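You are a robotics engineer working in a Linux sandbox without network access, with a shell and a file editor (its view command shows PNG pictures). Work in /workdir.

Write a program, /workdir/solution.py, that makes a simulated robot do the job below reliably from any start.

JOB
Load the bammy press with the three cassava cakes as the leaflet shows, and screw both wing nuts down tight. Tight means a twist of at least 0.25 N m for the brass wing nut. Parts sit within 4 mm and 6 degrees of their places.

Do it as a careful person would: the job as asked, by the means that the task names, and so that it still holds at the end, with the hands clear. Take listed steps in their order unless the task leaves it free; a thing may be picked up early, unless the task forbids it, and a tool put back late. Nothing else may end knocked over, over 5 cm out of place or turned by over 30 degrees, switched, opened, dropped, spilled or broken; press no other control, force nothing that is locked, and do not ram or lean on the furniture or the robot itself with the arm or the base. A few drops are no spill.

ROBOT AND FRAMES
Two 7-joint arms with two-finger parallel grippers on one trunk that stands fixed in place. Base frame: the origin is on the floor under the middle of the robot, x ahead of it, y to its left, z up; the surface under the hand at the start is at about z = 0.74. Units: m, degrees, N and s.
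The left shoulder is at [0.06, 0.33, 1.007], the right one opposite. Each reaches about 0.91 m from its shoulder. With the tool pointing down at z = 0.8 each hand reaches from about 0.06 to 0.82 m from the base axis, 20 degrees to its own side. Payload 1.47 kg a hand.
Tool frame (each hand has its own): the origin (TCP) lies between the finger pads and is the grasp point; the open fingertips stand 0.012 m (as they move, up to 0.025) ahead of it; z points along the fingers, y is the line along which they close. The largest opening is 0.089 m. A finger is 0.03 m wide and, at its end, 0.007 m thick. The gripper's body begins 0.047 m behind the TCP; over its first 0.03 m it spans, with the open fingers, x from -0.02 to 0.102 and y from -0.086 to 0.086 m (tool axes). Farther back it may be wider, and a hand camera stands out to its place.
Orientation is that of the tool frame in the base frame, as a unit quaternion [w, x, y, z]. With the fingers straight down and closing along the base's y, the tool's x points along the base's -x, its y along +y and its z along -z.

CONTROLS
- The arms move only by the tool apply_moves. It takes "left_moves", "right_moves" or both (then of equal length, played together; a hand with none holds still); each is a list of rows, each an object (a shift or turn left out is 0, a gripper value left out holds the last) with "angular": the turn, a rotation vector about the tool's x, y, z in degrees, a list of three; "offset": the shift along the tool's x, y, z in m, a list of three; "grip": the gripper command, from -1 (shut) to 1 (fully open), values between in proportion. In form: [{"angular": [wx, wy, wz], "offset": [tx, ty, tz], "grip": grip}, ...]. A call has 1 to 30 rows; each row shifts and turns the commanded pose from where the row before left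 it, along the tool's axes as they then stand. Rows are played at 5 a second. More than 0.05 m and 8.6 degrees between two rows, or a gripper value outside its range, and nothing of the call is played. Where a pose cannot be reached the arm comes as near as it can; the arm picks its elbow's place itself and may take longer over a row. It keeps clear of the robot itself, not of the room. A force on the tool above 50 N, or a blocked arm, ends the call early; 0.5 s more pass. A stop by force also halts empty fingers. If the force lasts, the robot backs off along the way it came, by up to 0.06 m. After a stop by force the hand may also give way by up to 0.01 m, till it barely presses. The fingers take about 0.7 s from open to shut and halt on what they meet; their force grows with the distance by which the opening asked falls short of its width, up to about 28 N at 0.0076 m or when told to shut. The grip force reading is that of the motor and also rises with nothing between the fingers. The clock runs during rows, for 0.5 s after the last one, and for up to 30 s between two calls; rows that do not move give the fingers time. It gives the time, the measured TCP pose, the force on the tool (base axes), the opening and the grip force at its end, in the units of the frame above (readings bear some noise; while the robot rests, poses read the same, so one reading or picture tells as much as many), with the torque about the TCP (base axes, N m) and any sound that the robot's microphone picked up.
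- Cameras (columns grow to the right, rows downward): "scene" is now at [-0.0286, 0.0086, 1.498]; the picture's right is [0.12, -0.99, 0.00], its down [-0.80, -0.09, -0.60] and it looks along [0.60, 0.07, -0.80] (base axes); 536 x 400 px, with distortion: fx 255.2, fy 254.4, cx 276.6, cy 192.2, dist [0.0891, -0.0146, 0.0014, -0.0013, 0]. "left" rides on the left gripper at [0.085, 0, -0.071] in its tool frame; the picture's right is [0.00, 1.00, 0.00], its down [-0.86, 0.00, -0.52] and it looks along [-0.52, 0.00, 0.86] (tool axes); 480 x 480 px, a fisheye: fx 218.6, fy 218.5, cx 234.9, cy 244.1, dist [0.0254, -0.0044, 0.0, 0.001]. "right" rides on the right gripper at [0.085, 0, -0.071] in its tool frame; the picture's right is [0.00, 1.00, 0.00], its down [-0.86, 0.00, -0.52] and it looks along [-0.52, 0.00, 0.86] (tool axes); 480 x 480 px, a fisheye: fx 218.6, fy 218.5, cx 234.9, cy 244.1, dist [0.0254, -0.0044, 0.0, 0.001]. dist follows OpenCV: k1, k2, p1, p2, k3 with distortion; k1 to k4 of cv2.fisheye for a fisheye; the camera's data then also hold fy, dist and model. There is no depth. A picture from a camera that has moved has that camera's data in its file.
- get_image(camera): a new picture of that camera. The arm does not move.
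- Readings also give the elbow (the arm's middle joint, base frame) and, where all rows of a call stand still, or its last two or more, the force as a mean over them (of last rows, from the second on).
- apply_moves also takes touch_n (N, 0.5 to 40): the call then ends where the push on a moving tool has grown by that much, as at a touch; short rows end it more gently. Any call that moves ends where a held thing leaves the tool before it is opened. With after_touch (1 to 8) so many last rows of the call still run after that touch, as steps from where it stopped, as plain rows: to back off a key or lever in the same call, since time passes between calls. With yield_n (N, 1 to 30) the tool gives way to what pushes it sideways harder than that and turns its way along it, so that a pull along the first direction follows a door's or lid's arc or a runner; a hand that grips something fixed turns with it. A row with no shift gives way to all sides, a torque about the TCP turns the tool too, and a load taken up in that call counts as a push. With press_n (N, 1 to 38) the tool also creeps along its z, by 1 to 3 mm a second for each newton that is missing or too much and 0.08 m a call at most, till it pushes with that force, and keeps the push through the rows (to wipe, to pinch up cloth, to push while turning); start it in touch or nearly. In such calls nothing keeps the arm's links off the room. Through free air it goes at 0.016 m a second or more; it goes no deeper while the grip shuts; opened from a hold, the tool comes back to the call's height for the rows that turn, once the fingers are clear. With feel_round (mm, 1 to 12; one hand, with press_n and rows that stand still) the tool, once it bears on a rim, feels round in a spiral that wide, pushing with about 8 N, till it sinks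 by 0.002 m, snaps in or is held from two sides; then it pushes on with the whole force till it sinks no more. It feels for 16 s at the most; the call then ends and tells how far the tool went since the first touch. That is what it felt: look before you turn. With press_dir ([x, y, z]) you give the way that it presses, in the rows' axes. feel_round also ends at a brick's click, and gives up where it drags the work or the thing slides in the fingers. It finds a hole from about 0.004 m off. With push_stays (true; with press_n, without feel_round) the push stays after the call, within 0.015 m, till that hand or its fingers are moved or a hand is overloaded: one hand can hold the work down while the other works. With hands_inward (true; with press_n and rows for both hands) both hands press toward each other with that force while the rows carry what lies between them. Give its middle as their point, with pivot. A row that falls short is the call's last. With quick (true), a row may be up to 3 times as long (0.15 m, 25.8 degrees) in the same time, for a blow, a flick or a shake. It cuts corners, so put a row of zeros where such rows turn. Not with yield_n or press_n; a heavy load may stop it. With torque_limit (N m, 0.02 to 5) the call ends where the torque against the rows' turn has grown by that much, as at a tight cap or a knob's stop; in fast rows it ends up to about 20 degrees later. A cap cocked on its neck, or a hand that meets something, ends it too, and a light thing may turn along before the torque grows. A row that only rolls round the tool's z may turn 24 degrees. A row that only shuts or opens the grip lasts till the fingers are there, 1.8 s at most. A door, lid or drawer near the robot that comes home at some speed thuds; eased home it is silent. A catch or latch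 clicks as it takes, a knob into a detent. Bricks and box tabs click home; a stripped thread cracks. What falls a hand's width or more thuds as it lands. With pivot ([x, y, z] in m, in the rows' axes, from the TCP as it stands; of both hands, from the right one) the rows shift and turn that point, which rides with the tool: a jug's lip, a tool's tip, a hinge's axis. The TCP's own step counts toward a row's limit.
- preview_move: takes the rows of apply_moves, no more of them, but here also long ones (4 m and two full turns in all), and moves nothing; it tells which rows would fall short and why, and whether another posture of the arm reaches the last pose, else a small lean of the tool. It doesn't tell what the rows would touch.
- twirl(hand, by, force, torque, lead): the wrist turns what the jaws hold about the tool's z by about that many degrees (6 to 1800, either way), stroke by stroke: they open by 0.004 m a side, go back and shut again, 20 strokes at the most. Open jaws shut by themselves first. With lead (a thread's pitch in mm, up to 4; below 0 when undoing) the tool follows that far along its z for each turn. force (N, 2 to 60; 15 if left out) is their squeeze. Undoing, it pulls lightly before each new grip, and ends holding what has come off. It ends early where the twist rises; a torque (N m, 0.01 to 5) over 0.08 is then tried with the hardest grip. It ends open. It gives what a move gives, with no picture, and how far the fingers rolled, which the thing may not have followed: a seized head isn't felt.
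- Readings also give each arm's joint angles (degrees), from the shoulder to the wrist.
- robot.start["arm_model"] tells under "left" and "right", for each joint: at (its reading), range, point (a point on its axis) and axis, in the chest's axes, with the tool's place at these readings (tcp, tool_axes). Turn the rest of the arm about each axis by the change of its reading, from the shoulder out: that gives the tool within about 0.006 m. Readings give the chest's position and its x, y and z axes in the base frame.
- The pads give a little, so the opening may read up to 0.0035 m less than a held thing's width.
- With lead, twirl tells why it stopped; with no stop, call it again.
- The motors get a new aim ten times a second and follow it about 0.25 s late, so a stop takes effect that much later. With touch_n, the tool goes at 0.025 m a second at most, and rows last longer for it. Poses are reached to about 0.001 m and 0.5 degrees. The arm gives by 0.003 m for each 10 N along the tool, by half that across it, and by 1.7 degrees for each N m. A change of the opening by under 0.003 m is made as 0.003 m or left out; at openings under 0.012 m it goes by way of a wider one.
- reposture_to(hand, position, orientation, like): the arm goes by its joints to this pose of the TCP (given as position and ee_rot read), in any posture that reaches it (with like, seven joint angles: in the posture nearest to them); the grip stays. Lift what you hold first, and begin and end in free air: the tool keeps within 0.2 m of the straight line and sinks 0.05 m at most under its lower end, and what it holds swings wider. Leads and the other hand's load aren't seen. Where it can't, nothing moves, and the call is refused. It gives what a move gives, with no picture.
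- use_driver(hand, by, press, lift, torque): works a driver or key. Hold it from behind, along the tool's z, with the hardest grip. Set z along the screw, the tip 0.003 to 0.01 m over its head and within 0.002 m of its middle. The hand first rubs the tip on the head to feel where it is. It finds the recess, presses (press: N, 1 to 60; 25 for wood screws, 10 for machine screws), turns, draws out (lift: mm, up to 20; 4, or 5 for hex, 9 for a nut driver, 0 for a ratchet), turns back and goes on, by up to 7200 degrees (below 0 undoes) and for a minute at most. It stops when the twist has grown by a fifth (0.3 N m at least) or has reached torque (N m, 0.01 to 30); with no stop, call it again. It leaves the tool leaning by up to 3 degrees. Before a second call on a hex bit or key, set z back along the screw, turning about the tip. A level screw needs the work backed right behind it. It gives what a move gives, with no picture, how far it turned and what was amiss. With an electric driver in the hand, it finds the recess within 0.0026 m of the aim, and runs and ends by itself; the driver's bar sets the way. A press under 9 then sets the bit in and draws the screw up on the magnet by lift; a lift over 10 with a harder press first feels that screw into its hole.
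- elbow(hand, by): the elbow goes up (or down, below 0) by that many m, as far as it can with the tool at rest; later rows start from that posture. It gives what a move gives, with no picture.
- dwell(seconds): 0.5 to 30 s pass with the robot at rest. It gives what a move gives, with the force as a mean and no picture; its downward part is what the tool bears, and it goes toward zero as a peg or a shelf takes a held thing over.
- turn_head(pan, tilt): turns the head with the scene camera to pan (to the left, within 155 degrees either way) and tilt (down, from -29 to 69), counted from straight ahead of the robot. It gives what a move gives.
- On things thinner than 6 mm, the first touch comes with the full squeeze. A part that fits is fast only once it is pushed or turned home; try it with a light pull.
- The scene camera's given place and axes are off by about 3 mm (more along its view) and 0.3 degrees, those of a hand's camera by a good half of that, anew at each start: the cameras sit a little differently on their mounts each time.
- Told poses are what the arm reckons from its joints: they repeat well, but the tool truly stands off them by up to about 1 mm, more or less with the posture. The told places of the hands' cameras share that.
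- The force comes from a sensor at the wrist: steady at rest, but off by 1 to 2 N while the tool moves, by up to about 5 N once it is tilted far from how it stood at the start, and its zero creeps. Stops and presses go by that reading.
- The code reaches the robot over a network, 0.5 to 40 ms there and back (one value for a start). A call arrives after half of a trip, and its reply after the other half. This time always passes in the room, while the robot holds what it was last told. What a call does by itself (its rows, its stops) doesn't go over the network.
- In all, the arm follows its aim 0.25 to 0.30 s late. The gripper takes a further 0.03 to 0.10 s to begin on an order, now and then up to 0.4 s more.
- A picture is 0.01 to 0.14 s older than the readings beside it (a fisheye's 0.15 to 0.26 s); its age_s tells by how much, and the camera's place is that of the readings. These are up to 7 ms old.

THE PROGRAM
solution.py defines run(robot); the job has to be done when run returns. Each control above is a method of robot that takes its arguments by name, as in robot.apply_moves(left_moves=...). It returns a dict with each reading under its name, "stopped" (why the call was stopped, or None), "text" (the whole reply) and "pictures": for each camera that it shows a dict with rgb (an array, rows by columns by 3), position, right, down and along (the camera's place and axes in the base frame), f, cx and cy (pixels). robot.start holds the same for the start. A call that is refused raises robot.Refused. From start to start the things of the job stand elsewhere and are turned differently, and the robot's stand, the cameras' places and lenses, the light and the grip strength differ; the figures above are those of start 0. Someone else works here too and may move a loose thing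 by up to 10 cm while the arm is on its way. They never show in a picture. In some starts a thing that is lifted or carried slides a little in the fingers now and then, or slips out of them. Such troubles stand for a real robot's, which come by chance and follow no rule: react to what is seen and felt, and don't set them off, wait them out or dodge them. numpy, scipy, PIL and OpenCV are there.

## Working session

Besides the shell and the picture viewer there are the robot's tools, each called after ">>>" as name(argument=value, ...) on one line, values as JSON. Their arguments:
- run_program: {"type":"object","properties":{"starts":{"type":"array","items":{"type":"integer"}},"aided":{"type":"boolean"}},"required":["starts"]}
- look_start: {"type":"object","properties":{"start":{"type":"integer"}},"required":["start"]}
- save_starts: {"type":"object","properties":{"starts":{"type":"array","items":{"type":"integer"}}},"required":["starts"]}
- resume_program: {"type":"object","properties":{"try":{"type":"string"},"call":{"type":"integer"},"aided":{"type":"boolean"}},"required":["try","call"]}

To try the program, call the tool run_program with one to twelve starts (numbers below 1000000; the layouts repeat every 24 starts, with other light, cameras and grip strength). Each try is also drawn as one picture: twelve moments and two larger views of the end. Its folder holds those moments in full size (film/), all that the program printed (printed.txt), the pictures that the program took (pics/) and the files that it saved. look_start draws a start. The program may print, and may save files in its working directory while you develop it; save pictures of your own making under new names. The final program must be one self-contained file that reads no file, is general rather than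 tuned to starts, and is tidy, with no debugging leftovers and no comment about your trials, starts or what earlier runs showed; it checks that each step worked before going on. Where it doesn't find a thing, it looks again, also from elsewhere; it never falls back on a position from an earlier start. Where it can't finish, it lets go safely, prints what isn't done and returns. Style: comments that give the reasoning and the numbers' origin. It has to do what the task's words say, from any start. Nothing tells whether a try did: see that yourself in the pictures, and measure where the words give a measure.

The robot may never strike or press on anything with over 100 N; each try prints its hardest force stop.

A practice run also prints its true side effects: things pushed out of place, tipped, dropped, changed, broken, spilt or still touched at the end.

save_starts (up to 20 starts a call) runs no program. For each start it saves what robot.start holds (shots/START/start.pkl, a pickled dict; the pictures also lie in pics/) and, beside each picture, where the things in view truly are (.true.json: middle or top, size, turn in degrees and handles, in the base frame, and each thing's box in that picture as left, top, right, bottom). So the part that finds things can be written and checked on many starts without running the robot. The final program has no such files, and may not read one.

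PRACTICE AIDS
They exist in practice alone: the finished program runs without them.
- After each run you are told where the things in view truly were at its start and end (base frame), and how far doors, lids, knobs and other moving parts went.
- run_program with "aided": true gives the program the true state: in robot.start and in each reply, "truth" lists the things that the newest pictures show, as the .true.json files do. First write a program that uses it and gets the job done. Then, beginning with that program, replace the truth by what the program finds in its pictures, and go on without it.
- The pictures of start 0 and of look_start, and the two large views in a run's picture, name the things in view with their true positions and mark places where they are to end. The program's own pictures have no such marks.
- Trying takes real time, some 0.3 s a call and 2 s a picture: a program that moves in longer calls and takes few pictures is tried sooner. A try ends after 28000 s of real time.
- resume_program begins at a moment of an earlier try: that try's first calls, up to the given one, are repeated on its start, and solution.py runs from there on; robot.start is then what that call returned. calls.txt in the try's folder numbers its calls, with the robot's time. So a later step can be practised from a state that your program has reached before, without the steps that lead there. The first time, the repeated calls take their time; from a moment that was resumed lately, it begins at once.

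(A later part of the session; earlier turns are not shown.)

```bash
cd /workdir; ls; ls src dev; wc -l src/*.py; cat mk.sh; cat dev/final.py; cat dev/ed.py
```

```text
__pycache__
dev
mk.sh
pics
runs
shots
solution.py
src
src_old
src_v1
src_v2
start0
t_layout.py
v
dev:
bad_bar.pkl
bad_cake.pkl
bad_nut.pkl
bad_pan.pkl
bad_plunger.pkl
bad_ring.pkl
base0.py
c1.py
c2.py
c3.py
cal0.py
cam0.py
clean_v1.py
col.py
corr0.npy
corr0r.npy
ed.py
final.py
header.txt
hook.py
lay.py
layouts.pkl
leaf.py
lib.py
m0.pkl
m007.pkl
m1.py
m2.py
m3.py
m4.py
m5.py
mc.py
mc1.py
mc2.py
p1.py
p2.py
p3.py
pics.py
resume.py
s1.py
s2.py
s3.py
s4.py
s5.py
s6.py
s7.py
s8.py
show.py
stress.py
sum.py
t1.py
t2.py
t3.py
t4.py
t5.py
t6.py
t7.py
worlds.pkl
worlds.py
x_cake.py
x_dent.py
x_mech0.py
x_mech1.py
x_mech2.py
x_mech3.py
x_mech4.py
x_nut.py
x_stuck.py
x_survey.py

src:
a_geometry.py
b_shapes.py
c_view.py
d_world.py
e_arm.py
f_plan.py
g_job.py
  181 src/a_geometry.py
  126 src/b_shapes.py
  196 src/c_view.py
  220 src/d_world.py
  148 src/e_arm.py
  241 src/f_plan.py
  531 src/g_job.py
 1643 total
cd /workdir; cat src/[a-h]_*.py dev/hook.py > solution.py; python -m py_compile solution.py && wc -l solution.py
"""Build the clean solution.py from src/."""
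import glob, re, subprocess, sys
parts = []
for name in sorted(glob.glob('/workdir/src/[a-g]_*.py')):
    lines = []
    for line in open(name).read().split('\n'):
        if line.rstrip().endswith('# dev'):
            continue
        line = re.sub(r'^(\s*)#\+', r'\1', line)
        lines.append(line.rstrip())
    parts.append('\n'.join(lines).strip('\n'))
text = open('/workdir/dev/header.txt').read() + '\n' + '\n\n\n'.join(parts) + '\n'
open('/workdir/solution.py', 'w').write(text)
compile(text, 'solution.py', 'exec')
assert 'dbg' not in text and '# dev' not in text and 'truth' not in text and 'open(' not in text
print(len(text.split('\n')), 'lines')
def sub(f,a,b):
    f='/workdir/'+f; s=open(f).read(); assert s.count(a)==1,(f,s.count(a),a); open(f,'w').write(s.replace(a,b))
```

```bash
cd /workdir; python dev/final.py; cat dev/header.txt; cat src/a_*.py src/b_*.py
```

```text
1629 lines
"""Load the bammy press as its leaflet shows, and screw both wing nuts down tight.

The leaflet's order is: drip pan, three rings, a cake into each ring, a plunger on each cake,
the bar over both studs, and a wing nut on each stud.

The hand cameras do all the seeing. Each thing is found by its colour and then measured by laying
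the edges of a small solid model on the pictures. One arm works at a time: it looks at a part again
just before it takes it, sees how the part sits in the fingers, lowers it by feel and looks whether
it is in its place. A part that one arm cannot take straight to its place is first set down where
either arm can. Whenever a check fails, the part is looked for afresh and the step is done again.
"""
import collections
import copy
import dataclasses
import functools
import itertools

import cv2
import numpy as np
from scipy.spatial import ConvexHull
from scipy.spatial.transform import Rotation

MM = 0.001
TABLE = 0.74
UP = np.array([0.0, 0.0, 1.0])


# ---------------------------------------------------------------- frames
# A pose is a 4 x 4 matrix; angles are in degrees unless named otherwise.

def frame(position=(0, 0, 0), axes=np.eye(3)):
    pose = np.eye(4)
    pose[:3, :3], pose[:3, 3] = axes, position
    return pose


def shift(x=0.0, y=0.0, z=0.0):
    return frame((x, y, z))


def turn(x=0.0, y=0.0, z=0.0):
    return frame(axes=Rotation.from_rotvec([x, y, z], degrees=True).as_matrix())


def inverse(pose):
    return frame(-pose[:3, 3] @ pose[:3, :3], pose[:3, :3].T)


def carry(pose, points):
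    return np.asarray(points) @ pose[:3, :3].T + pose[:3, 3]


def unit(vectors):
    return vectors / np.maximum(np.linalg.norm(vectors, axis=-1, keepdims=True), 1e-12)


def wrap(angle, period=360.0):
    return (angle + period / 2) % period - period / 2


def bearing(vector):
    return np.degrees(np.arctan2(vector[1], vector[0]))


def heading(pose):
    return bearing(pose[:2, 0])


def lean(pose):
    """Angle between the pose's z and the vertical, whichever way up it is."""
    return np.degrees(np.arccos(min(1.0, abs(pose[2, 2]))))


def turn_between(a, b):
    """Rotation vector, in a's axes, that turns pose a into pose b."""
    return Rotation.from_matrix(a[:3, :3].T @ b[:3, :3]).as_rotvec(degrees=True)


def apart(a, b):
    """Distance of two poses as seen from above."""
    return np.linalg.norm(a[:2, 3] - b[:2, 3])


def standing(x, y, z=TABLE, yaw=0.0):
    return shift(x, y, z) @ turn(z=yaw)


def nudged(pose, step, axes=np.eye(3)):
    """The pose shifted by step[:3] and turned about its origin by step[3:], along the given axes."""
    spin = Rotation.from_rotvec(axes @ step[3:], degrees=True).as_matrix()
    return frame(pose[:3, 3] + axes @ step[:3], spin @ pose[:3, :3])


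# ---------------------------------------------------------------- solids

class Solid:
    """A convex body from its corners in mm: face planes, and points along its edges."""

    def __init__(self, corners, spacing=3 * MM):
        self.corners, self.spacing = np.asarray(corners, float) * MM, spacing
        hull = ConvexHull(self.corners)
        self.triangles = self.corners[hull.simplices]
        self.planes = np.unique(hull.equations.round(6), axis=0)
        self.middle = (self.corners.min(0) + self.corners.max(0)) / 2
        self.radius = np.linalg.norm(self.corners - self.middle, axis=1).max()
        rows = []
        for face, neighbours in enumerate(hull.neighbors):
            for k, other in enumerate(neighbours):
                first, second = hull.equations[[face, other], :3]
                if face < other and first @ second < 0.9999:
                    a, b = np.delete(self.triangles[face], k, 0)
                    count = max(1, round(np.linalg.norm(b - a) / spacing))
                    rows += [(a + (b - a) * (i + 0.5) / count, unit(b - a), first, second)
                             for i in range(count)]
        self.points, self.tangents, self.face_a, self.face_b = np.array(rows).transpose(1, 0, 2)

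    def skin(self):
        """Points all over the surface, corners included."""
        points = [self.corners]
        for a, b, c in self.triangles:
            count = int(max(np.linalg.norm([b - a, c - b, a - c], axis=1)) / self.spacing) + 1
            i, j = np.tril_indices(count + 1)
            points.append(a + np.outer(i / count, b - a) + np.outer(j / count, c - b))
        points = np.vstack(points)
        return points[np.unique((points / self.spacing).round(), axis=0, return_index=True)[1]]

    def contour(self, eye):
        """Points, tangents and outward directions of the outline as seen from eye."""
        sight = eye - self.points
        on = ((sight * self.face_a).sum(1) > 0) != ((sight * self.face_b).sum(1) > 0)
        return self.points[on], self.tangents[on], unit(self.face_a[on] + self.face_b[on])

    def entry(self, eye, rays):
        """How far each unit ray from eye runs before it enters the body (inf if it misses)."""
        result = np.full(len(rays), np.inf)
        to_middle = self.middle - eye
        near = to_middle @ to_middle - (rays @ to_middle) ** 2 < self.radius ** 2
        slope = rays[near] @ self.planes[:, :3].T
        cut = -(self.planes[:, :3] @ eye + self.planes[:, 3]) / np.where(abs(slope) < 1e-9, 1e-9, slope)
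        enter = np.where(slope <= -1e-9, cut, 0).max(1)
        leave = np.where(slope > -1e-9, cut, np.inf).min(1)
        result[near] = np.where((enter > 0) & (enter < leave), enter, np.inf)
        return result

    def top(self, pose, spots, margin):
        """Height of the body over each (x, y) spot, once it is widened by margin (0 beside it)."""
        normals = self.planes[:, :3] @ pose[:3, :3].T
        offsets = self.planes[:, 3] - normals @ pose[:3, 3] - margin * np.linalg.norm(normals[:, :2], axis=1)
        upper = normals[:, 2] > -1e-6
        cut = -(spots @ normals[:, :2].T + offsets) / np.where(upper, np.maximum(normals[:, 2], 1e-6), normals[:, 2])
        high = cut[..., upper].min(-1)
        return np.where(high > cut[..., ~upper].max(-1), high, 0)


def block(x, y, z, spacing=3 * MM):
    return Solid(list(itertools.product(x, y, z)), spacing)


def lathe(profile, at=(0, 0), sides=40, spacing=3 * MM):
    """A body of revolution from (radius, height) pairs."""
    angles = np.arange(sides) * 2 * np.pi / sides
    return Solid([(at[0] + r * np.cos(a), at[1] + r * np.sin(a), z) for r, z in profile for a in angles], spacing)


class Marks:
    """Lines on a part's surface, in mm and anticlockwise, with the colour mix in which they stand out.

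    A width of 0 is a step, brighter on the inner side; else a bright line that wide.
    """

    def __init__(self, lines, mix, width=0.0):
        points, tangents = np.array(lines, float).transpose(1, 0, 2)
        self.points, self.tangents = points * MM, unit(tangents)
        self.outward = unit(np.cross(self.tangents, UP))
        self.mix, self.width = np.array(mix, float), width * MM


def circles(middles, radius, count):
    spokes = [np.array([np.cos(a), np.sin(a), 0]) for a in np.arange(count) * 2 * np.pi / count]
    return [(middle + radius * spoke, np.cross(UP, spoke)) for middle in middles for spoke in spokes]


def polyline(corners, spacing):
    lines = []
    for a, b in zip(np.array(corners), np.array(corners[1:])):
        count = int(np.linalg.norm(b - a) / spacing)
        lines += [(a + (b - a) * i / count, b - a) for i in range(1, count)]
    return lines


def rectangle(x, y, z, spacing=4):
    return polyline([(x, -y, z), (x, y, z), (-x, y, z), (-x, -y, z), (x, -y, z)], spacing)


# ---------------------------------------------------------------- the things
# Sizes in mm, measured from the parts. Each thing's origin is the middle of its underside, x along its length.

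NOT_BLUE = (1.0, 0.0, -0.62)    # this mix of red, green and blue is nearly nil on the table, in light or shade
SIDES = (-1, 1)


class Shape:
    """What a kind of thing looks like.

    colour names its class of pixels and level the height (mm) at which most of that shows from above.
    Its lines are the marks, and the outline of the outlined solids in the colour mix given;
    they may be off by slop pixels.
    """

    def __init__(self, name, solids, colour=None, level=0, marks=(), outlined=(), mix=NOT_BLUE, slop=1.0):
        self.name, self.solids, self.colour, self.level = name, solids, colour, level * MM
        self.marks, self.outlined, self.mix, self.slop = marks, outlined, np.array(mix, float), slop
        self.corners = np.vstack([solid.corners for solid in solids])
        self.half_length, self.half_width, self.height = self.corners.max(0)
        self.round, self.long = self.half_length < 1.2 * self.half_width, self.half_length > 0.1
        # Some things show other lines when they are held, in the press, or fallen over.
        self.held = self.seated = self.fallen = self

    def skin(self):
        return np.vstack([solid.skin() for solid in self.solids])


def press_shape():
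    plank = block((-170.7, 170.7), (-55, 55), (0, 30))
    fences = [block((-100, 100), (43 * side, 52 * side), (30, 39)) for side in SIDES]
    fences += [block((122 * side, 131 * side), (-30, 30), (30, 39)) for side in SIDES]
    posts = [lathe([(radius, 30), (radius, top)], (148 * side, 0), 16)
             for side in SIDES for radius, top in ((8.5, 102), (4, 137))]
    nails = circles([(158 * i, 40 * j, 31.5) for i in SIDES for j in SIDES], 3.6, 16)
    return Shape("press", [plank, *fences, *posts], "brown", 30,
                 [Marks(rectangle(170.7, 55, 30, 6), NOT_BLUE), Marks(nails, (-0.2, 0.4, 0.6))])


def pan_shape():
    walls = [block((-120, 120), (39.5 * side, 41 * side), (0, 18)) for side in SIDES]
    walls += [block((118.5 * side, 120 * side), (-41, 41), (0, 18)) for side in SIDES]
    return Shape("pan", [block((-120, 120), (-41, 41), (0, 4), 8 * MM), *walls], "grey", 12,
                 [Marks(rectangle(120.3, 41, 18), (0.5, 0.7, -0.6))])


def ring_shape():
    angles = np.linspace(0, 2 * np.pi, 21)
    staves = [Solid([(r * np.cos(a), r * np.sin(a), z) for r in (27.3, 29.5) for a in pair for z in (0, 38)], 10 * MM)
              for pair in zip(angles, angles[1:])]
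    ring = Shape("ring", staves, "steel", 38, [Marks(circles([(0, 0, 38)], 27.9, 72), (0.8, 0.2, -0.2), 2.5)])
    ring.fallen = Shape("ring", staves, outlined=[lathe([(29.5, 0), (29.5, 38)])])
    return ring


def cake_shape():
    body = lathe([(22.1, 0), (24.8, 3.7), (24.8, 20), (23, 22)])
    cake = Shape("cake", [body], "white", 22, outlined=[body], mix=(1, 0, -0.45))
    squeezed = Solid(body.corners / MM * (1.03, 0.87, 1))
    cake.held = Shape("cake", [squeezed], outlined=[squeezed], mix=cake.mix, slop=1.5)
    cake.seated = Shape("cake", [body], marks=[Marks(circles([(0, 0, 22)], 21.9, 48), (0.5, 0.5, 0))])
    return cake


def plunger_shape():
    solids = [lathe([(23, 0), (25.5, 2.8), (25.5, 16.5), (24, 18)]), lathe([(11.7, 18), (11.7, 44.6), (10.7, 45.6)], sides=24)]
    return Shape("plunger", solids, "tan", 17, outlined=solids, mix=(0.5, 0.5, -0.9))


def bar_shape():
    holes = circles([(148 * side, 0, 22) for side in SIDES], 5.1, 20)
    return Shape("bar", [block((-168, 168), (-17, 17), (0, 22), 8 * MM)], "brown", 22,
                 [Marks(rectangle(168, 16.8, 22, 5), NOT_BLUE), Marks(holes, (-1, 0, 0))])


def nut_shape():
    hub, wing = lathe([(11, 0), (8, 12.4)], sides=24), ((8.5, 3), (22.4, 17.4), (18, 23.4), (14.4, 22.3), (6, 12.4))
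    wings = [Solid([(x * side, y, z) for x, z in wing for y in (-2, 2)], 2 * MM) for side in SIDES]
    top = [Marks(circles([(0, 0, 12.4)], 3.8, 20), (-0.7, -0.5, 0.2)), Marks(circles([(0, 0, 12.4)], 8, 32), (0.5, 0.5, -0.6))]
    nut = Shape("nut", [hub, *wings], "brass", 12, top, wings, (0.3, 0.6, -0.7))
    nut.fallen = Shape("nut", nut.solids, outlined=nut.solids, mix=nut.mix)
    return nut


def board_shape():
    return Shape("board", [block((-130, 130), (-42.5, 42.5), (0, 12))], "green", 12,
                 [Marks(rectangle(130, 42.5, 12, 8), (-0.4, 1.3, -0.8))], slop=2)


def leaflet_shape():
    """It stands like a tent; the foot and the sides of each leaf are its lines."""
    leaves = [polyline([(x * side, y * side, z) for x, y, z in ((-210, 0, 265), (-210, -96, 0), (210, -96, 0), (210, 0, 265))], 10)
              for side in SIDES]
    tent = Solid([(210 * side, y, z) for side in SIDES for y, z in ((-96, 0), (96, 0), (0, 265))], 50 * MM)
    return Shape("leaflet", [tent], "paper", 0, [Marks(leaves[0] + leaves[1], (1, 0, -0.3))], slop=2)


PRESS, PAN, RING, CAKE, PLUNGER = press_shape(), pan_shape(), ring_shape(), cake_shape(), plunger_shape()
BAR, NUT, BOARD, LEAFLET = bar_shape(), nut_shape(), board_shape(), leaflet_shape()
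COUNT = {PRESS: 1, BAR: 1, PAN: 1, BOARD: 1, LEAFLET: 1, PLUNGER: 3, CAKE: 3, RING: 3, NUT: 2}


def fingertip(opening):
    """How far the fingertips stand ahead of the TCP: they swing on 55 mm links, 12 mm ahead when open."""
    sine = 0.645 - (0.0887 - opening) / 2 / 0.055
    return 0.012 + 0.055 * (np.sqrt(1 - sine ** 2) - 0.764)


GRIPPER_BODY = [block((-24, 32), (-52, 52), (-80, -46), 10 * MM), block((-55, 40), (-52, 52), (-200, -75), 14 * MM),
                block((72, 108), (-15, 15), (-97, -59), 8 * MM)]    # the last is the camera


@functools.lru_cache(None)
def hand_shape(opening):
    """The gripper in the tool frame, at an opening in whole mm."""
    half, tip = opening / 2, fingertip(opening * MM) / MM
    knuckle_y, knuckle_z = (np.interp(opening, [0, 27, 62, 89], track) for track in ([50, 64, 78, 86], [-35, -41, -51, -64]))
    link = (half, tip - 36), (half + 13, tip - 37), (knuckle_y, knuckle_z), (knuckle_y, knuckle_z - 6), (half / 2 + 8, -50)
    fingers = [solid for side in SIDES for solid in (
        block((-15, 15), (side * half, side * (half + 7)), (tip - 9, tip)),
        block((-15.5, 15.5), (side * half, side * (half + 12)), (tip - 38, tip - 9), 5 * MM),
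        Solid([(x, side * y, z) for x in (-15, 15) for y, z in link], 8 * MM))]
    return Shape("hand", GRIPPER_BODY + fingers)
```

```bash
cd /workdir; cat src/c_view.py src/d_world.py
```

```text
# ---------------------------------------------------------------- pictures

TABLE_COLOUR = np.array([88.0, 110.0, 134.0])    # the blue of the table under even light


def sample(image, pixels):
    """The image's values at pixels of any shape (..., 2), interpolated."""
    flat = pixels.reshape(-1, pixels.shape[-2] if pixels.ndim > 2 else 1, 2).astype(np.float32)
    values = cv2.remap(image, flat, None, cv2.INTER_LINEAR)
    return values.reshape(pixels.shape[:-1] + image.shape[2:])


class View:
    """A picture of a hand's fisheye camera, with the place that it was taken from."""

    def __init__(self, picture, tool, opening, mount, bias):
        left, _, right = np.linalg.svd(np.array([picture["right"], picture["down"], picture["along"]]).T)
        self.told = bias @ frame(picture["position"], left @ right)
        self.focal = np.array([picture["f"], picture["fy"]])
        self.centre = np.array([picture["cx"], picture["cy"]])
        self.dist = np.r_[picture["dist"][::-1], 1.0]
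        self.tool, self.opening = tool, opening
        self.remount(mount)
        # Each camera has its own cast and exposure: scale the channels till the table has its usual blue.
        image = cv2.GaussianBlur(picture["rgb"].astype(np.float32), (0, 0), 0.6)
        some = image[:300:3, ::3].reshape(-1, 3)
        blue = some[(some[:, 2] > 1.25 * some[:, 0]) & (some[:, 2] > 1.08 * some[:, 1]) & (some[:, 2] > 50)]
        gain = TABLE_COLOUR / np.median(blue, 0) if len(blue) > 300 else np.ones(3)
        self.image = image * gain.astype(np.float32)
        rows, columns = np.indices(image.shape[:2])
        self.lit = np.hypot(rows - self.centre[1], columns - self.centre[0]) < 238    # the fisheye's circle
        self.lit[:2] = self.lit[-2:] = self.lit[:, :2] = self.lit[:, -2:] = False

    def clear(self):
        """The pixels that show the room and not the hand, with a few to spare."""
        grid = np.indices(self.lit.shape)[::-1, ::4, ::4].transpose(1, 2, 0)
        seen = self.shows(self.eye + self.rays(grid.reshape(-1, 2))).reshape(grid.shape[:2])
        return cv2.resize(cv2.erode(seen.astype(np.float32), np.ones((3, 3))), self.lit.shape[::-1])

    @functools.lru_cache(32)
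    def pixels_of(self, colour):
        """1 where the picture has that colour. Ratios to the table's colour hold in light and shade."""
        red, light, blue = np.log((self.image + 4) / (TABLE_COLOUR + 4)).transpose(2, 0, 1)
        warm, green = red - blue, light - (red + blue) / 2
        grey = (warm > 0.35) & (warm < 0.8) & (abs(green) < 0.08)
        return {"blue": (abs(warm) < 0.2) & (light > -0.6), "paper": (warm > 0.35) & (green < 0.05),
                "grey": grey, "white": grey & (light > 0.1), "steel": np.clip(warm / 0.25 - 0.6, 0, 1) * (warm < 0.7),
                "brown": (warm > 0.75) & (green < -0.03), "tan": (warm > 0.8) & (green > 0) & (green < 0.11 * warm),
                "brass": (warm > 0.65) & (green > 0.12 * warm), "green": (warm < 0.6) & (green > 0.15)}[colour].astype(np.float32)

    def remount(self, mount):
        """Correct the told place by the mount's error: a shift and a turn along the camera's axes."""
        self.pose = nudged(self.told, mount, self.told[:3, :3])
        self.eye = self.pose[:3, 3]

    def move(self, correction):
        """Correct the arm's reckoning of where the picture was taken."""
        self.told, self.pose, self.tool = correction @ self.told, correction @ self.pose, correction @ self.tool
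        self.eye = self.pose[:3, 3]

    def project(self, points):
        local = (np.asarray(points) - self.eye) @ self.pose[:3, :3]
        off = np.hypot(local[..., 0], local[..., 1])
        angle = np.arctan2(off, local[..., 2])
        scale = angle * np.polyval(self.dist, angle ** 2) / np.maximum(off, 1e-12)
        return local[..., :2] * scale[..., None] * self.focal + self.centre

    def rays(self, pixels):
        flat = (np.asarray(pixels, float) - self.centre) / self.focal
        angle = bent = np.linalg.norm(flat, axis=-1)
        for _ in range(5):
            angle = bent / np.polyval(self.dist, angle ** 2)
        local = np.concatenate([unit(flat) * np.sin(angle)[..., None], np.cos(angle)[..., None]], -1)
        return local @ self.pose[:3, :3].T

    def on_level(self, pixels, z):
        rays = self.rays(pixels)
        return self.eye + rays * ((z - self.eye[2]) / np.minimum(rays[..., 2:], -1e-3))

    def depth(self, things, points):
        """Distance from the eye, on the way through each point, to the first of the (shape, pose) things."""
        result = np.full(len(points), np.inf)
        rays = unit(points - self.eye)
        for shape, pose in things:
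            eye, local = carry(inverse(pose), self.eye), rays @ pose[:3, :3]
            for solid in shape.solids:
                result = np.minimum(result, solid.entry(eye, local))
        return result

    def shows(self, points, things=()):
        """Which points lie in the picture and are hidden neither by the hand nor by the things."""
        columns, rows = np.clip(self.project(points), 0, np.array(self.lit.shape[::-1]) - 1).round().astype(int).T
        cover = self.depth([(hand_shape(round(self.opening / MM)), self.tool), *things], points)
        return self.lit[rows, columns] & (cover > np.linalg.norm(points - self.eye, axis=1) - 1 * MM)


# ---------------------------------------------------------------- fitting a shape to pictures

def traces(view, shape, pose, others):
    """The visible lines of a shape, in groups: points, tangents, outward directions, mix, width."""
    eye = carry(inverse(pose), view.eye)
    groups = [(m.points, m.tangents, m.outward, m.mix, m.width) for m in shape.marks if eye[2] > m.points[:, 2].min()]
    if shape.outlined:
        points, tangents, outward = map(np.vstack, zip(*[solid.contour(eye) for solid in shape.outlined]))
        # Only the outer outline counts: where the part lies over itself there is little to see.
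        aside = unit(np.cross(tangents, points - eye))
        aside *= np.sign((aside * outward).sum(1))[:, None]
        free = np.isinf(view.depth([(shape, pose)], carry(pose, points + 0.6 * MM * aside)))
        groups.append((points[free], tangents[free], aside[free], shape.mix, 0.0))
    for points, tangents, outward, mix, width in groups:
        seen = view.shows(carry(pose, points), [(shape, pose), *others])
        if seen.any():
            yield points[seen], tangents[seen], outward[seen], mix, width


def seek(view, pose, trace, reach):
    """Look across each point of a trace for its line: pixel found, the normal there, and the contrast."""
    points, tangents, outward, mix, width = trace
    pixels = view.project(carry(pose, points))
    along = unit(view.project(carry(pose, points + 0.1 * MM * tangents)) - pixels)
    out = view.project(carry(pose, points + 0.1 * MM * outward)) - pixels
    normal = along[:, ::-1] * [1, -1]
    per_metre = (normal * out).sum(1) / (0.1 * MM)
    normal *= np.sign(per_metre)[:, None]
    steps = np.arange(-reach, reach + 0.1, 0.5)
    grey = view.image @ mix.astype(np.float32)

    def profile(offset):
        line = pixels[:, None] + (steps + np.reshape(offset, (-1, 1)))[..., None] * normal[:, None]
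        return sum(sample(grey, line + k * along[:, None]) for k in (-1, 0, 1)) / 3

    if width:
        flank = width * abs(per_metre) / 2 + 1.3
        inner = np.maximum(flank - 2.3, 0)
        rise, fall = profile(-inner) - profile(-flank), profile(inner) - profile(flank)
        response = (rise + fall) / 2 - 0.2 * abs(rise - fall)
    else:
        response = profile(-1.0) - profile(1.0)
    before, peak, after = response[:, :-2], response[:, 1:-1], response[:, 2:]
    peaks = np.where((peak >= before) & (peak >= after), np.maximum(peak, 0), 0)
    best = np.arange(len(peaks)), (peaks * (1 - 0.4 * (steps[1:-1] / reach) ** 2)).argmax(1)    # the nearer the better
    bend = np.maximum(2 * peak[best] - before[best] - after[best], 1e-6)
    offset = steps[1:-1][best[1]] + np.clip(0.25 * (after[best] - before[best]) / bend, -0.25, 0.25)
    return pixels + offset[:, None] * normal, normal, peaks[best]


class Fit:
    """The pose that lays a shape's lines on those of the pictures.

    spread says how far off the guess may be (m and degrees, along axes); reaches are the search
    widths in pixels, round by round. With mount given, the camera's mount is fitted as well.
    score is the share of the visible lines that were found where the fitted pose puts them;
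    slop widens what counts as there, for things very near the camera.
    """

    MOUNT_SPREAD = np.array([3 * MM, 3 * MM, 5 * MM, 0.3, 0.3, 0.3])    # from the robot's description

    def __init__(self, views, shape, guess, spread, reaches=(6, 4, 2.5, 2), others=(), axes=np.eye(3), mount=None, slop=1):
        spread = np.r_[spread, self.MOUNT_SPREAD] if mount is not None else np.array(spread, float)
        state = np.zeros(len(spread)) if mount is None else np.r_[np.zeros(6), mount] / spread
        self.pose, self.mount, self.score, self.count = guess, mount, 0.0, 0

        def settle(state):
            self.pose = nudged(guess, (state * spread)[:6], axes)
            if mount is not None:
                self.mount = (state * spread)[6:]
                for view in views:
                    view.remount(self.mount)

        def misses(state):
            settle(state)
            return np.concatenate([((view.project(carry(self.pose, points)) - pixels) * normal).sum(1)
                                   for view, points, pixels, normal, _ in found])

        for reach in reaches:
            settle(state)
            found = [(view, trace[0], *seek(view, self.pose, trace, reach))
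                     for view in views for trace in traces(view, shape, self.pose, others)]
            self.count = sum(len(entry[1]) for entry in found)
            if self.count < 8:
                self.score = 0.0
                return
            contrast = np.concatenate([entry[4] for entry in found])
            trust = contrast ** 2 / (contrast ** 2 + 8.0 ** 2)
            miss = misses(state)
            slopes = np.array([(misses(state + 1e-3 * step) - miss) / 1e-3 for step in np.eye(len(state))]).T
            change = np.zeros(len(state))
            for width in np.geomspace(reach / 2, reach / 5, 6):
                weight = trust / (1 + ((miss + slopes @ change) / width) ** 2) ** 2
                normal_matrix = slopes.T @ (slopes * weight[:, None]) + np.eye(len(state))
                change = -np.linalg.solve(normal_matrix, slopes.T @ (weight * miss) + state)
            state = state + change
            self.score = float(np.mean((abs(misses(state)) < slop * shape.slop) & (contrast > 5)))


# ---------------------------------------------------------------- finding things

# How far a fit may move from its guess: x, y, z in m, then turns about them in degrees.
SLIDING = (10 * MM, 10 * MM, 1e-6, 1e-4, 1e-4, 8)
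FREE = (10 * MM, 10 * MM, 6 * MM, 12, 12, 8)
WIDE_SEARCH = (10, 6, 4, 2.5, 2)


def overhead(views, colour, level, cell, area):
    """Lay the pictures out on a level as seen from above: the spots, their share of a colour, and which are seen."""
    eyes = np.array([view.eye[:2] for view in views])
    low, high = np.maximum(eyes.min(0) - 0.34, area[0]), np.minimum(eyes.max(0) + 0.34, area[1])
    spots = np.stack(np.meshgrid(*map(np.arange, low, high, (cell, cell)), [level], indexing="ij"), -1)[:, :, 0]
    total, weight = np.zeros((2, *spots.shape[:2]), np.float32)
    for view in views:
        pixels, distance = view.project(spots), np.linalg.norm(spots - view.eye, axis=-1)
        # The nearest camera counts most; past 55 degrees from the vertical things hide each other.
        trust = sample(view.clear, pixels) * (view.eye[2] - level > 0.57 * distance) / distance ** 6
        total += trust * sample(view.pixels_of(colour), pixels)
        weight += trust
    return spots, total / np.maximum(weight, 1e-6), (weight > 0).astype(np.float32)


@functools.lru_cache(None)
def stencil(shape, yaw, cell):
    """Masks of a shape's footprint and of a band round it, each summing to 1."""
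    fine, band = cell / 3, max(2 * cell, 5 * MM)
    size = 2 * int((np.hypot(shape.half_length, shape.half_width) + 2 * band) / cell) + 1
    inside = np.zeros((3 * size, 3 * size), np.uint8)
    for solid in shape.solids:
        corners = carry(turn(z=yaw), solid.corners)[:, 1::-1] / fine + (3 * size - 1) / 2
        cv2.fillConvexPoly(inside, cv2.convexHull(corners.round().astype(np.int32)), 1)
    away = cv2.distanceTransform(1 - inside, cv2.DIST_L2, 3) * fine
    masks = [cv2.resize(np.float32(mask), (size, size), interpolation=cv2.INTER_AREA)
             for mask in (inside, (away > 1.5 * MM) & (away < 1.5 * MM + band))]
    return [mask / mask.sum() for mask in masks]


def likely_poses(views, shape, area):
    """Upright poses on the table at which the shape's colour fills its footprint and ends there, best first."""
    cell = 4 * MM if shape.long else 2 * MM
    spots, share, seen = overhead(views, shape.colour, TABLE + shape.level, cell, area)
    yaws = [0] if shape.round else range(0, 180, 3 if shape.long else 15)
    scores = []
    for yaw in yaws:
        (inside, inside_seen), (band, band_seen) = (
            [cv2.filter2D(layer, -1, mask, borderType=cv2.BORDER_CONSTANT) for layer in (share, seen)]
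            for mask in stencil(shape, yaw, cell))
        scores.append(inside / np.maximum(inside_seen, 0.8) - band / np.maximum(band_seen, 0.5))
    best, which = np.max(scores, 0), np.argmax(scores, 0)
    for _ in range(COUNT[shape] + 2):
        at = np.unravel_index(best.argmax(), best.shape)
        # A ring's rim and a nut's wings never fill their footprint, and the tall leaflet spills over its own.
        if best[at] < (0.3 if shape in (RING, NUT, LEAFLET) else 0.5):
            return
        yield standing(*spots[at][:2], TABLE, yaws[which[at]])
        best[np.linalg.norm(spots - spots[at], axis=-1) < (0.1 if shape.long else 0.035)] = 0


class Relief:
    """The height of whatever stands on the table, each thing widened by a margin, on a grid of 1 mm."""

    CORNER = np.array([0.1, -0.9])

    def __init__(self, bodies, margin):
        self.heights = np.full((1100, 1900), TABLE, np.float32)
        for shape, pose in bodies:
            for solid in shape.solids:
                corners = carry(pose, solid.corners)[:, :2]
                (i0, i1), (j0, j1) = self.cells(np.array([corners.min(0) - margin, corners.max(0) + margin + MM]))
                spots = np.mgrid[i0:i1, j0:j1].transpose(1, 2, 0) * MM + self.CORNER
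                self.heights[i0:i1, j0:j1] = np.maximum(self.heights[i0:i1, j0:j1], solid.top(pose, spots, margin))

    def cells(self, points):
        cells = np.clip((points[..., :2] - self.CORNER) / MM + 0.5, 0, np.array(self.heights.shape) - 1).astype(int)
        return cells[..., 0], cells[..., 1]

    def under(self, points):
        return self.heights[self.cells(points)]

    def lift(self, points):
        """How far the points have to rise to be clear (below 0 if they are)."""
        return float((self.under(points) - points[:, 2]).max())


class Thing:
    def __init__(self, shape, pose):
        self.shape, self.pose = shape, pose
        self.fixed = shape in (PRESS, LEAFLET)    # also true of a part once it is in its place

    @property
    def middle(self):
        return carry(self.pose, UP * self.shape.height / 2)

    def covers(self, pose):
        """Whether a pose lies within its footprint."""
        return np.all(abs(carry(inverse(self.pose), pose[:3, 3])[:2]) < (self.shape.half_length, self.shape.half_width))


def look_of(shape, pose):
    return shape.fallen if pose[2, 2] < 0.7 else shape


def attitudes(shape, yaw):
    """Ways in which a thing may lie, 15 degrees apart; a long one hardly turns from the yaw that it had."""
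    if shape.long:
        return [turn(z=yaw + z) @ turn(y=y) @ turn(x=x) for z in range(-12, 13, 3) for y in (-18, -12, -6, 0, 6, 12, 18)
                for x in (-30, -15, 0, 15, 30)]
    # Rings and cakes are the same either way up.
    tilts = range(0, 91 if shape in (RING, CAKE) else 181, 15)
    return [turn(z=z) @ turn(x=x) for x in tilts
            for z in np.arange(0, 360, 15 / max(np.sin(np.radians(x)), 0.04 if shape.round else 1))]


def hunt(views, shape, near, radius, others):
    """The best fit of a thing that lies in any attitude, on whatever is there, within the radius of a pose."""
    ground, centring = Relief(others, 0), shift(z=-shape.height / 2)
    steps = np.arange(-radius, radius + MM, 3 * MM)
    spots = np.array([(x, y, 0) for x in steps for y in steps if np.hypot(x, y) <= radius]) + near[:3, 3] * (1, 1, 0)
    blurred = [cv2.GaussianBlur(view.image, (0, 0), 1.0) for view in views]
    guesses = []
    for attitude in attitudes(shape, heading(near)):
        # Let it sink on each spot till it rests, and see how much of its lines shows there.
        skin = carry(attitude @ centring, shape.skin[::len(shape.skin) // 200 + 1])
        rests = spots + UP * (ground.under(spots[:, None] + skin) - skin[:, 2]).max(1, keepdims=True)
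        typical = shift(*near[:2, 3], np.median(rests[:, 2])) @ attitude @ centring
        strength = []
        for view, image in zip(views, blurred):
            for points, _, outward, mix, width in traces(view, look_of(shape, attitude), typical, ()):
                points, outward = carry(attitude @ centring, points[::2]), carry(attitude, outward[::2])
                inner, on, outer = (sample(image, view.project(rests[:, None] + points + side * outward)) @ mix
                                    for side in (-2.5 * MM, 0, 2.5 * MM))
                strength.append(np.clip(on - (inner + outer) / 2 if width else inner - outer, -5, 15))
        if strength:
            strength = np.hstack(strength).mean(1)
            guesses += [(strength[k], shift(*rests[k]) @ attitude @ centring) for k in np.argsort(-strength)[:2]]
    guesses.sort(key=lambda guess: -guess[0])
    fits = [Fit(views, look_of(shape, guess), guess, FREE, others=others) for _, guess in guesses[:30]]
    # A true fit shows enough of the thing, and neither floats nor cuts into what it lies on.
    fits = [fit for fit in fits if fit.count >= 25 and abs(ground.lift(carry(fit.pose, shape.skin))) < 8 * MM]
    return max(fits, key=lambda fit: fit.score, default=None)


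class World:
    """What is known of the table and the things on it."""

    def __init__(self, views):
        spots, blue, seen = overhead(views, "blue", TABLE, 10 * MM, ((0.1, -0.9), (1.1, 1.0)))
        rows, columns = (np.flatnonzero(blue.sum(axis) > 0.25 * seen.sum(axis) + 5) for axis in (1, 0))
        self.area = spots[rows[0], columns[0], :2], spots[rows[-1], columns[-1], :2]
        self.things = []
        self.failed = []    # tool poses in which a grasp went wrong

    def of(self, shape):
        return [thing for thing in self.things if thing.shape is shape]

    def loose(self, shape):
        return [thing for thing in self.of(shape) if not thing.fixed]

    def supposing(self, extra=(), without=None):
        """The world as it would be with more things in it, or with one less."""
        other = copy.copy(self)
        other.things = [thing for thing in self.things if thing is not without] + list(extra)
        return other

    def bodies(self, but=None, near=None):
        """Shapes and poses of the things: all but one, and if asked only those near a pose."""
        return [(thing.shape, thing.pose) for thing in self.things if thing is not but
                and (near is None or apart(thing.pose, near) < 0.2 + thing.shape.half_length)]

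    def measure(self, thing, views):
        """Fit a thing afresh from about where it is thought to be. It stands level unless it plainly does not."""
        shape, others = thing.shape, self.bodies(thing, thing.pose)
        views = sorted(views, key=lambda view: np.linalg.norm(view.eye - thing.middle))[:4]
        level, ground = standing(*thing.middle[:2], TABLE, heading(thing.pose)), Relief(others, 0)
        if shape.long:
            # The search places long things less well along their length than across it.
            guesses = [level @ shift(x=along) for along in (0, -12 * MM, 12 * MM)]
        else:
            guesses = [shift(z=z - TABLE) @ level for z in {TABLE, float(ground.under(level[:3, 3]))}]
        best = max((Fit(views, shape, guess, SLIDING, WIDE_SEARCH, others) for guess in guesses), key=lambda fit: fit.score)
        odd = []
        if lean(thing.pose) > 1 or thing.pose[2, 3] > TABLE + 15 * MM:
            odd.append(Fit(views, look_of(shape, thing.pose), thing.pose, FREE, others=others))
        propped = ground.lift(carry(best.pose, shape.corners)) > 3 * MM
        if not shape.long and max(fit.score for fit in [best, *odd]) < (0.85 if propped else 0.6):
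            odd.append(hunt(views, shape, shift(*thing.middle), 15 * MM, others))
        odd = max(filter(None, odd), key=lambda fit: fit.score, default=None)
        if odd: dbg('      odd', shape.name, 'level %.2f odd %.2f %.0f deg' % (best.score, odd.score, lean(odd.pose)))  # dev
        if odd and odd.score > best.score + 0.12 and (lean(odd.pose) > 8 or odd.pose[2, 3] > best.pose[2, 3] + 6 * MM):
            best = odd
        thing.pose = best.pose
        return best.score

    def discover(self, views, shape, enough=0.5):
        """Add the things of a kind that the pictures show on the table and that are not known yet."""
        for pose in likely_poses(views, shape, self.area):
            if any(thing.covers(pose) for thing in self.things if thing.shape is not BOARD or shape is BOARD):
                continue    # that colour belongs to a known thing
            new = Thing(shape, pose)
            if len(self.of(shape)) < COUNT[shape] and self.measure(new, views) > enough:
                dbg('      found', shape.name, new.middle, 'lean %.0f' % lean(new.pose)) if len(views) < 3 else 0  # dev
                self.things.append(new)

    def review(self, view, wanted=None):
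        """Forget the loose things that a picture shows to be gone, and find where they are now."""
        for thing in [thing for thing in self.things if not thing.fixed]:
            others = self.bodies(thing, thing.pose)
            plain = (np.linalg.norm(thing.middle[:2] - view.eye[:2]) < view.eye[2] - TABLE
                     and view.shows(carry(thing.pose, thing.shape.corners), others).mean() > 0.7)
            if plain or thing is wanted:
                fit = Fit([view], look_of(thing.shape, thing.pose), thing.pose, SLIDING, WIDE_SEARCH, others)
                if fit.score < 0.3 or apart(fit.pose, thing.pose) > 9 * MM:
                    dbg('      gone', thing.shape.name, thing.middle, '%.2f %.0f' % (fit.score, apart(fit.pose, thing.pose) / MM))  # dev
                    self.things.remove(thing)
        for shape in COUNT:
            if len(self.of(shape)) < COUNT[shape]:
                self.discover([view], shape)
```

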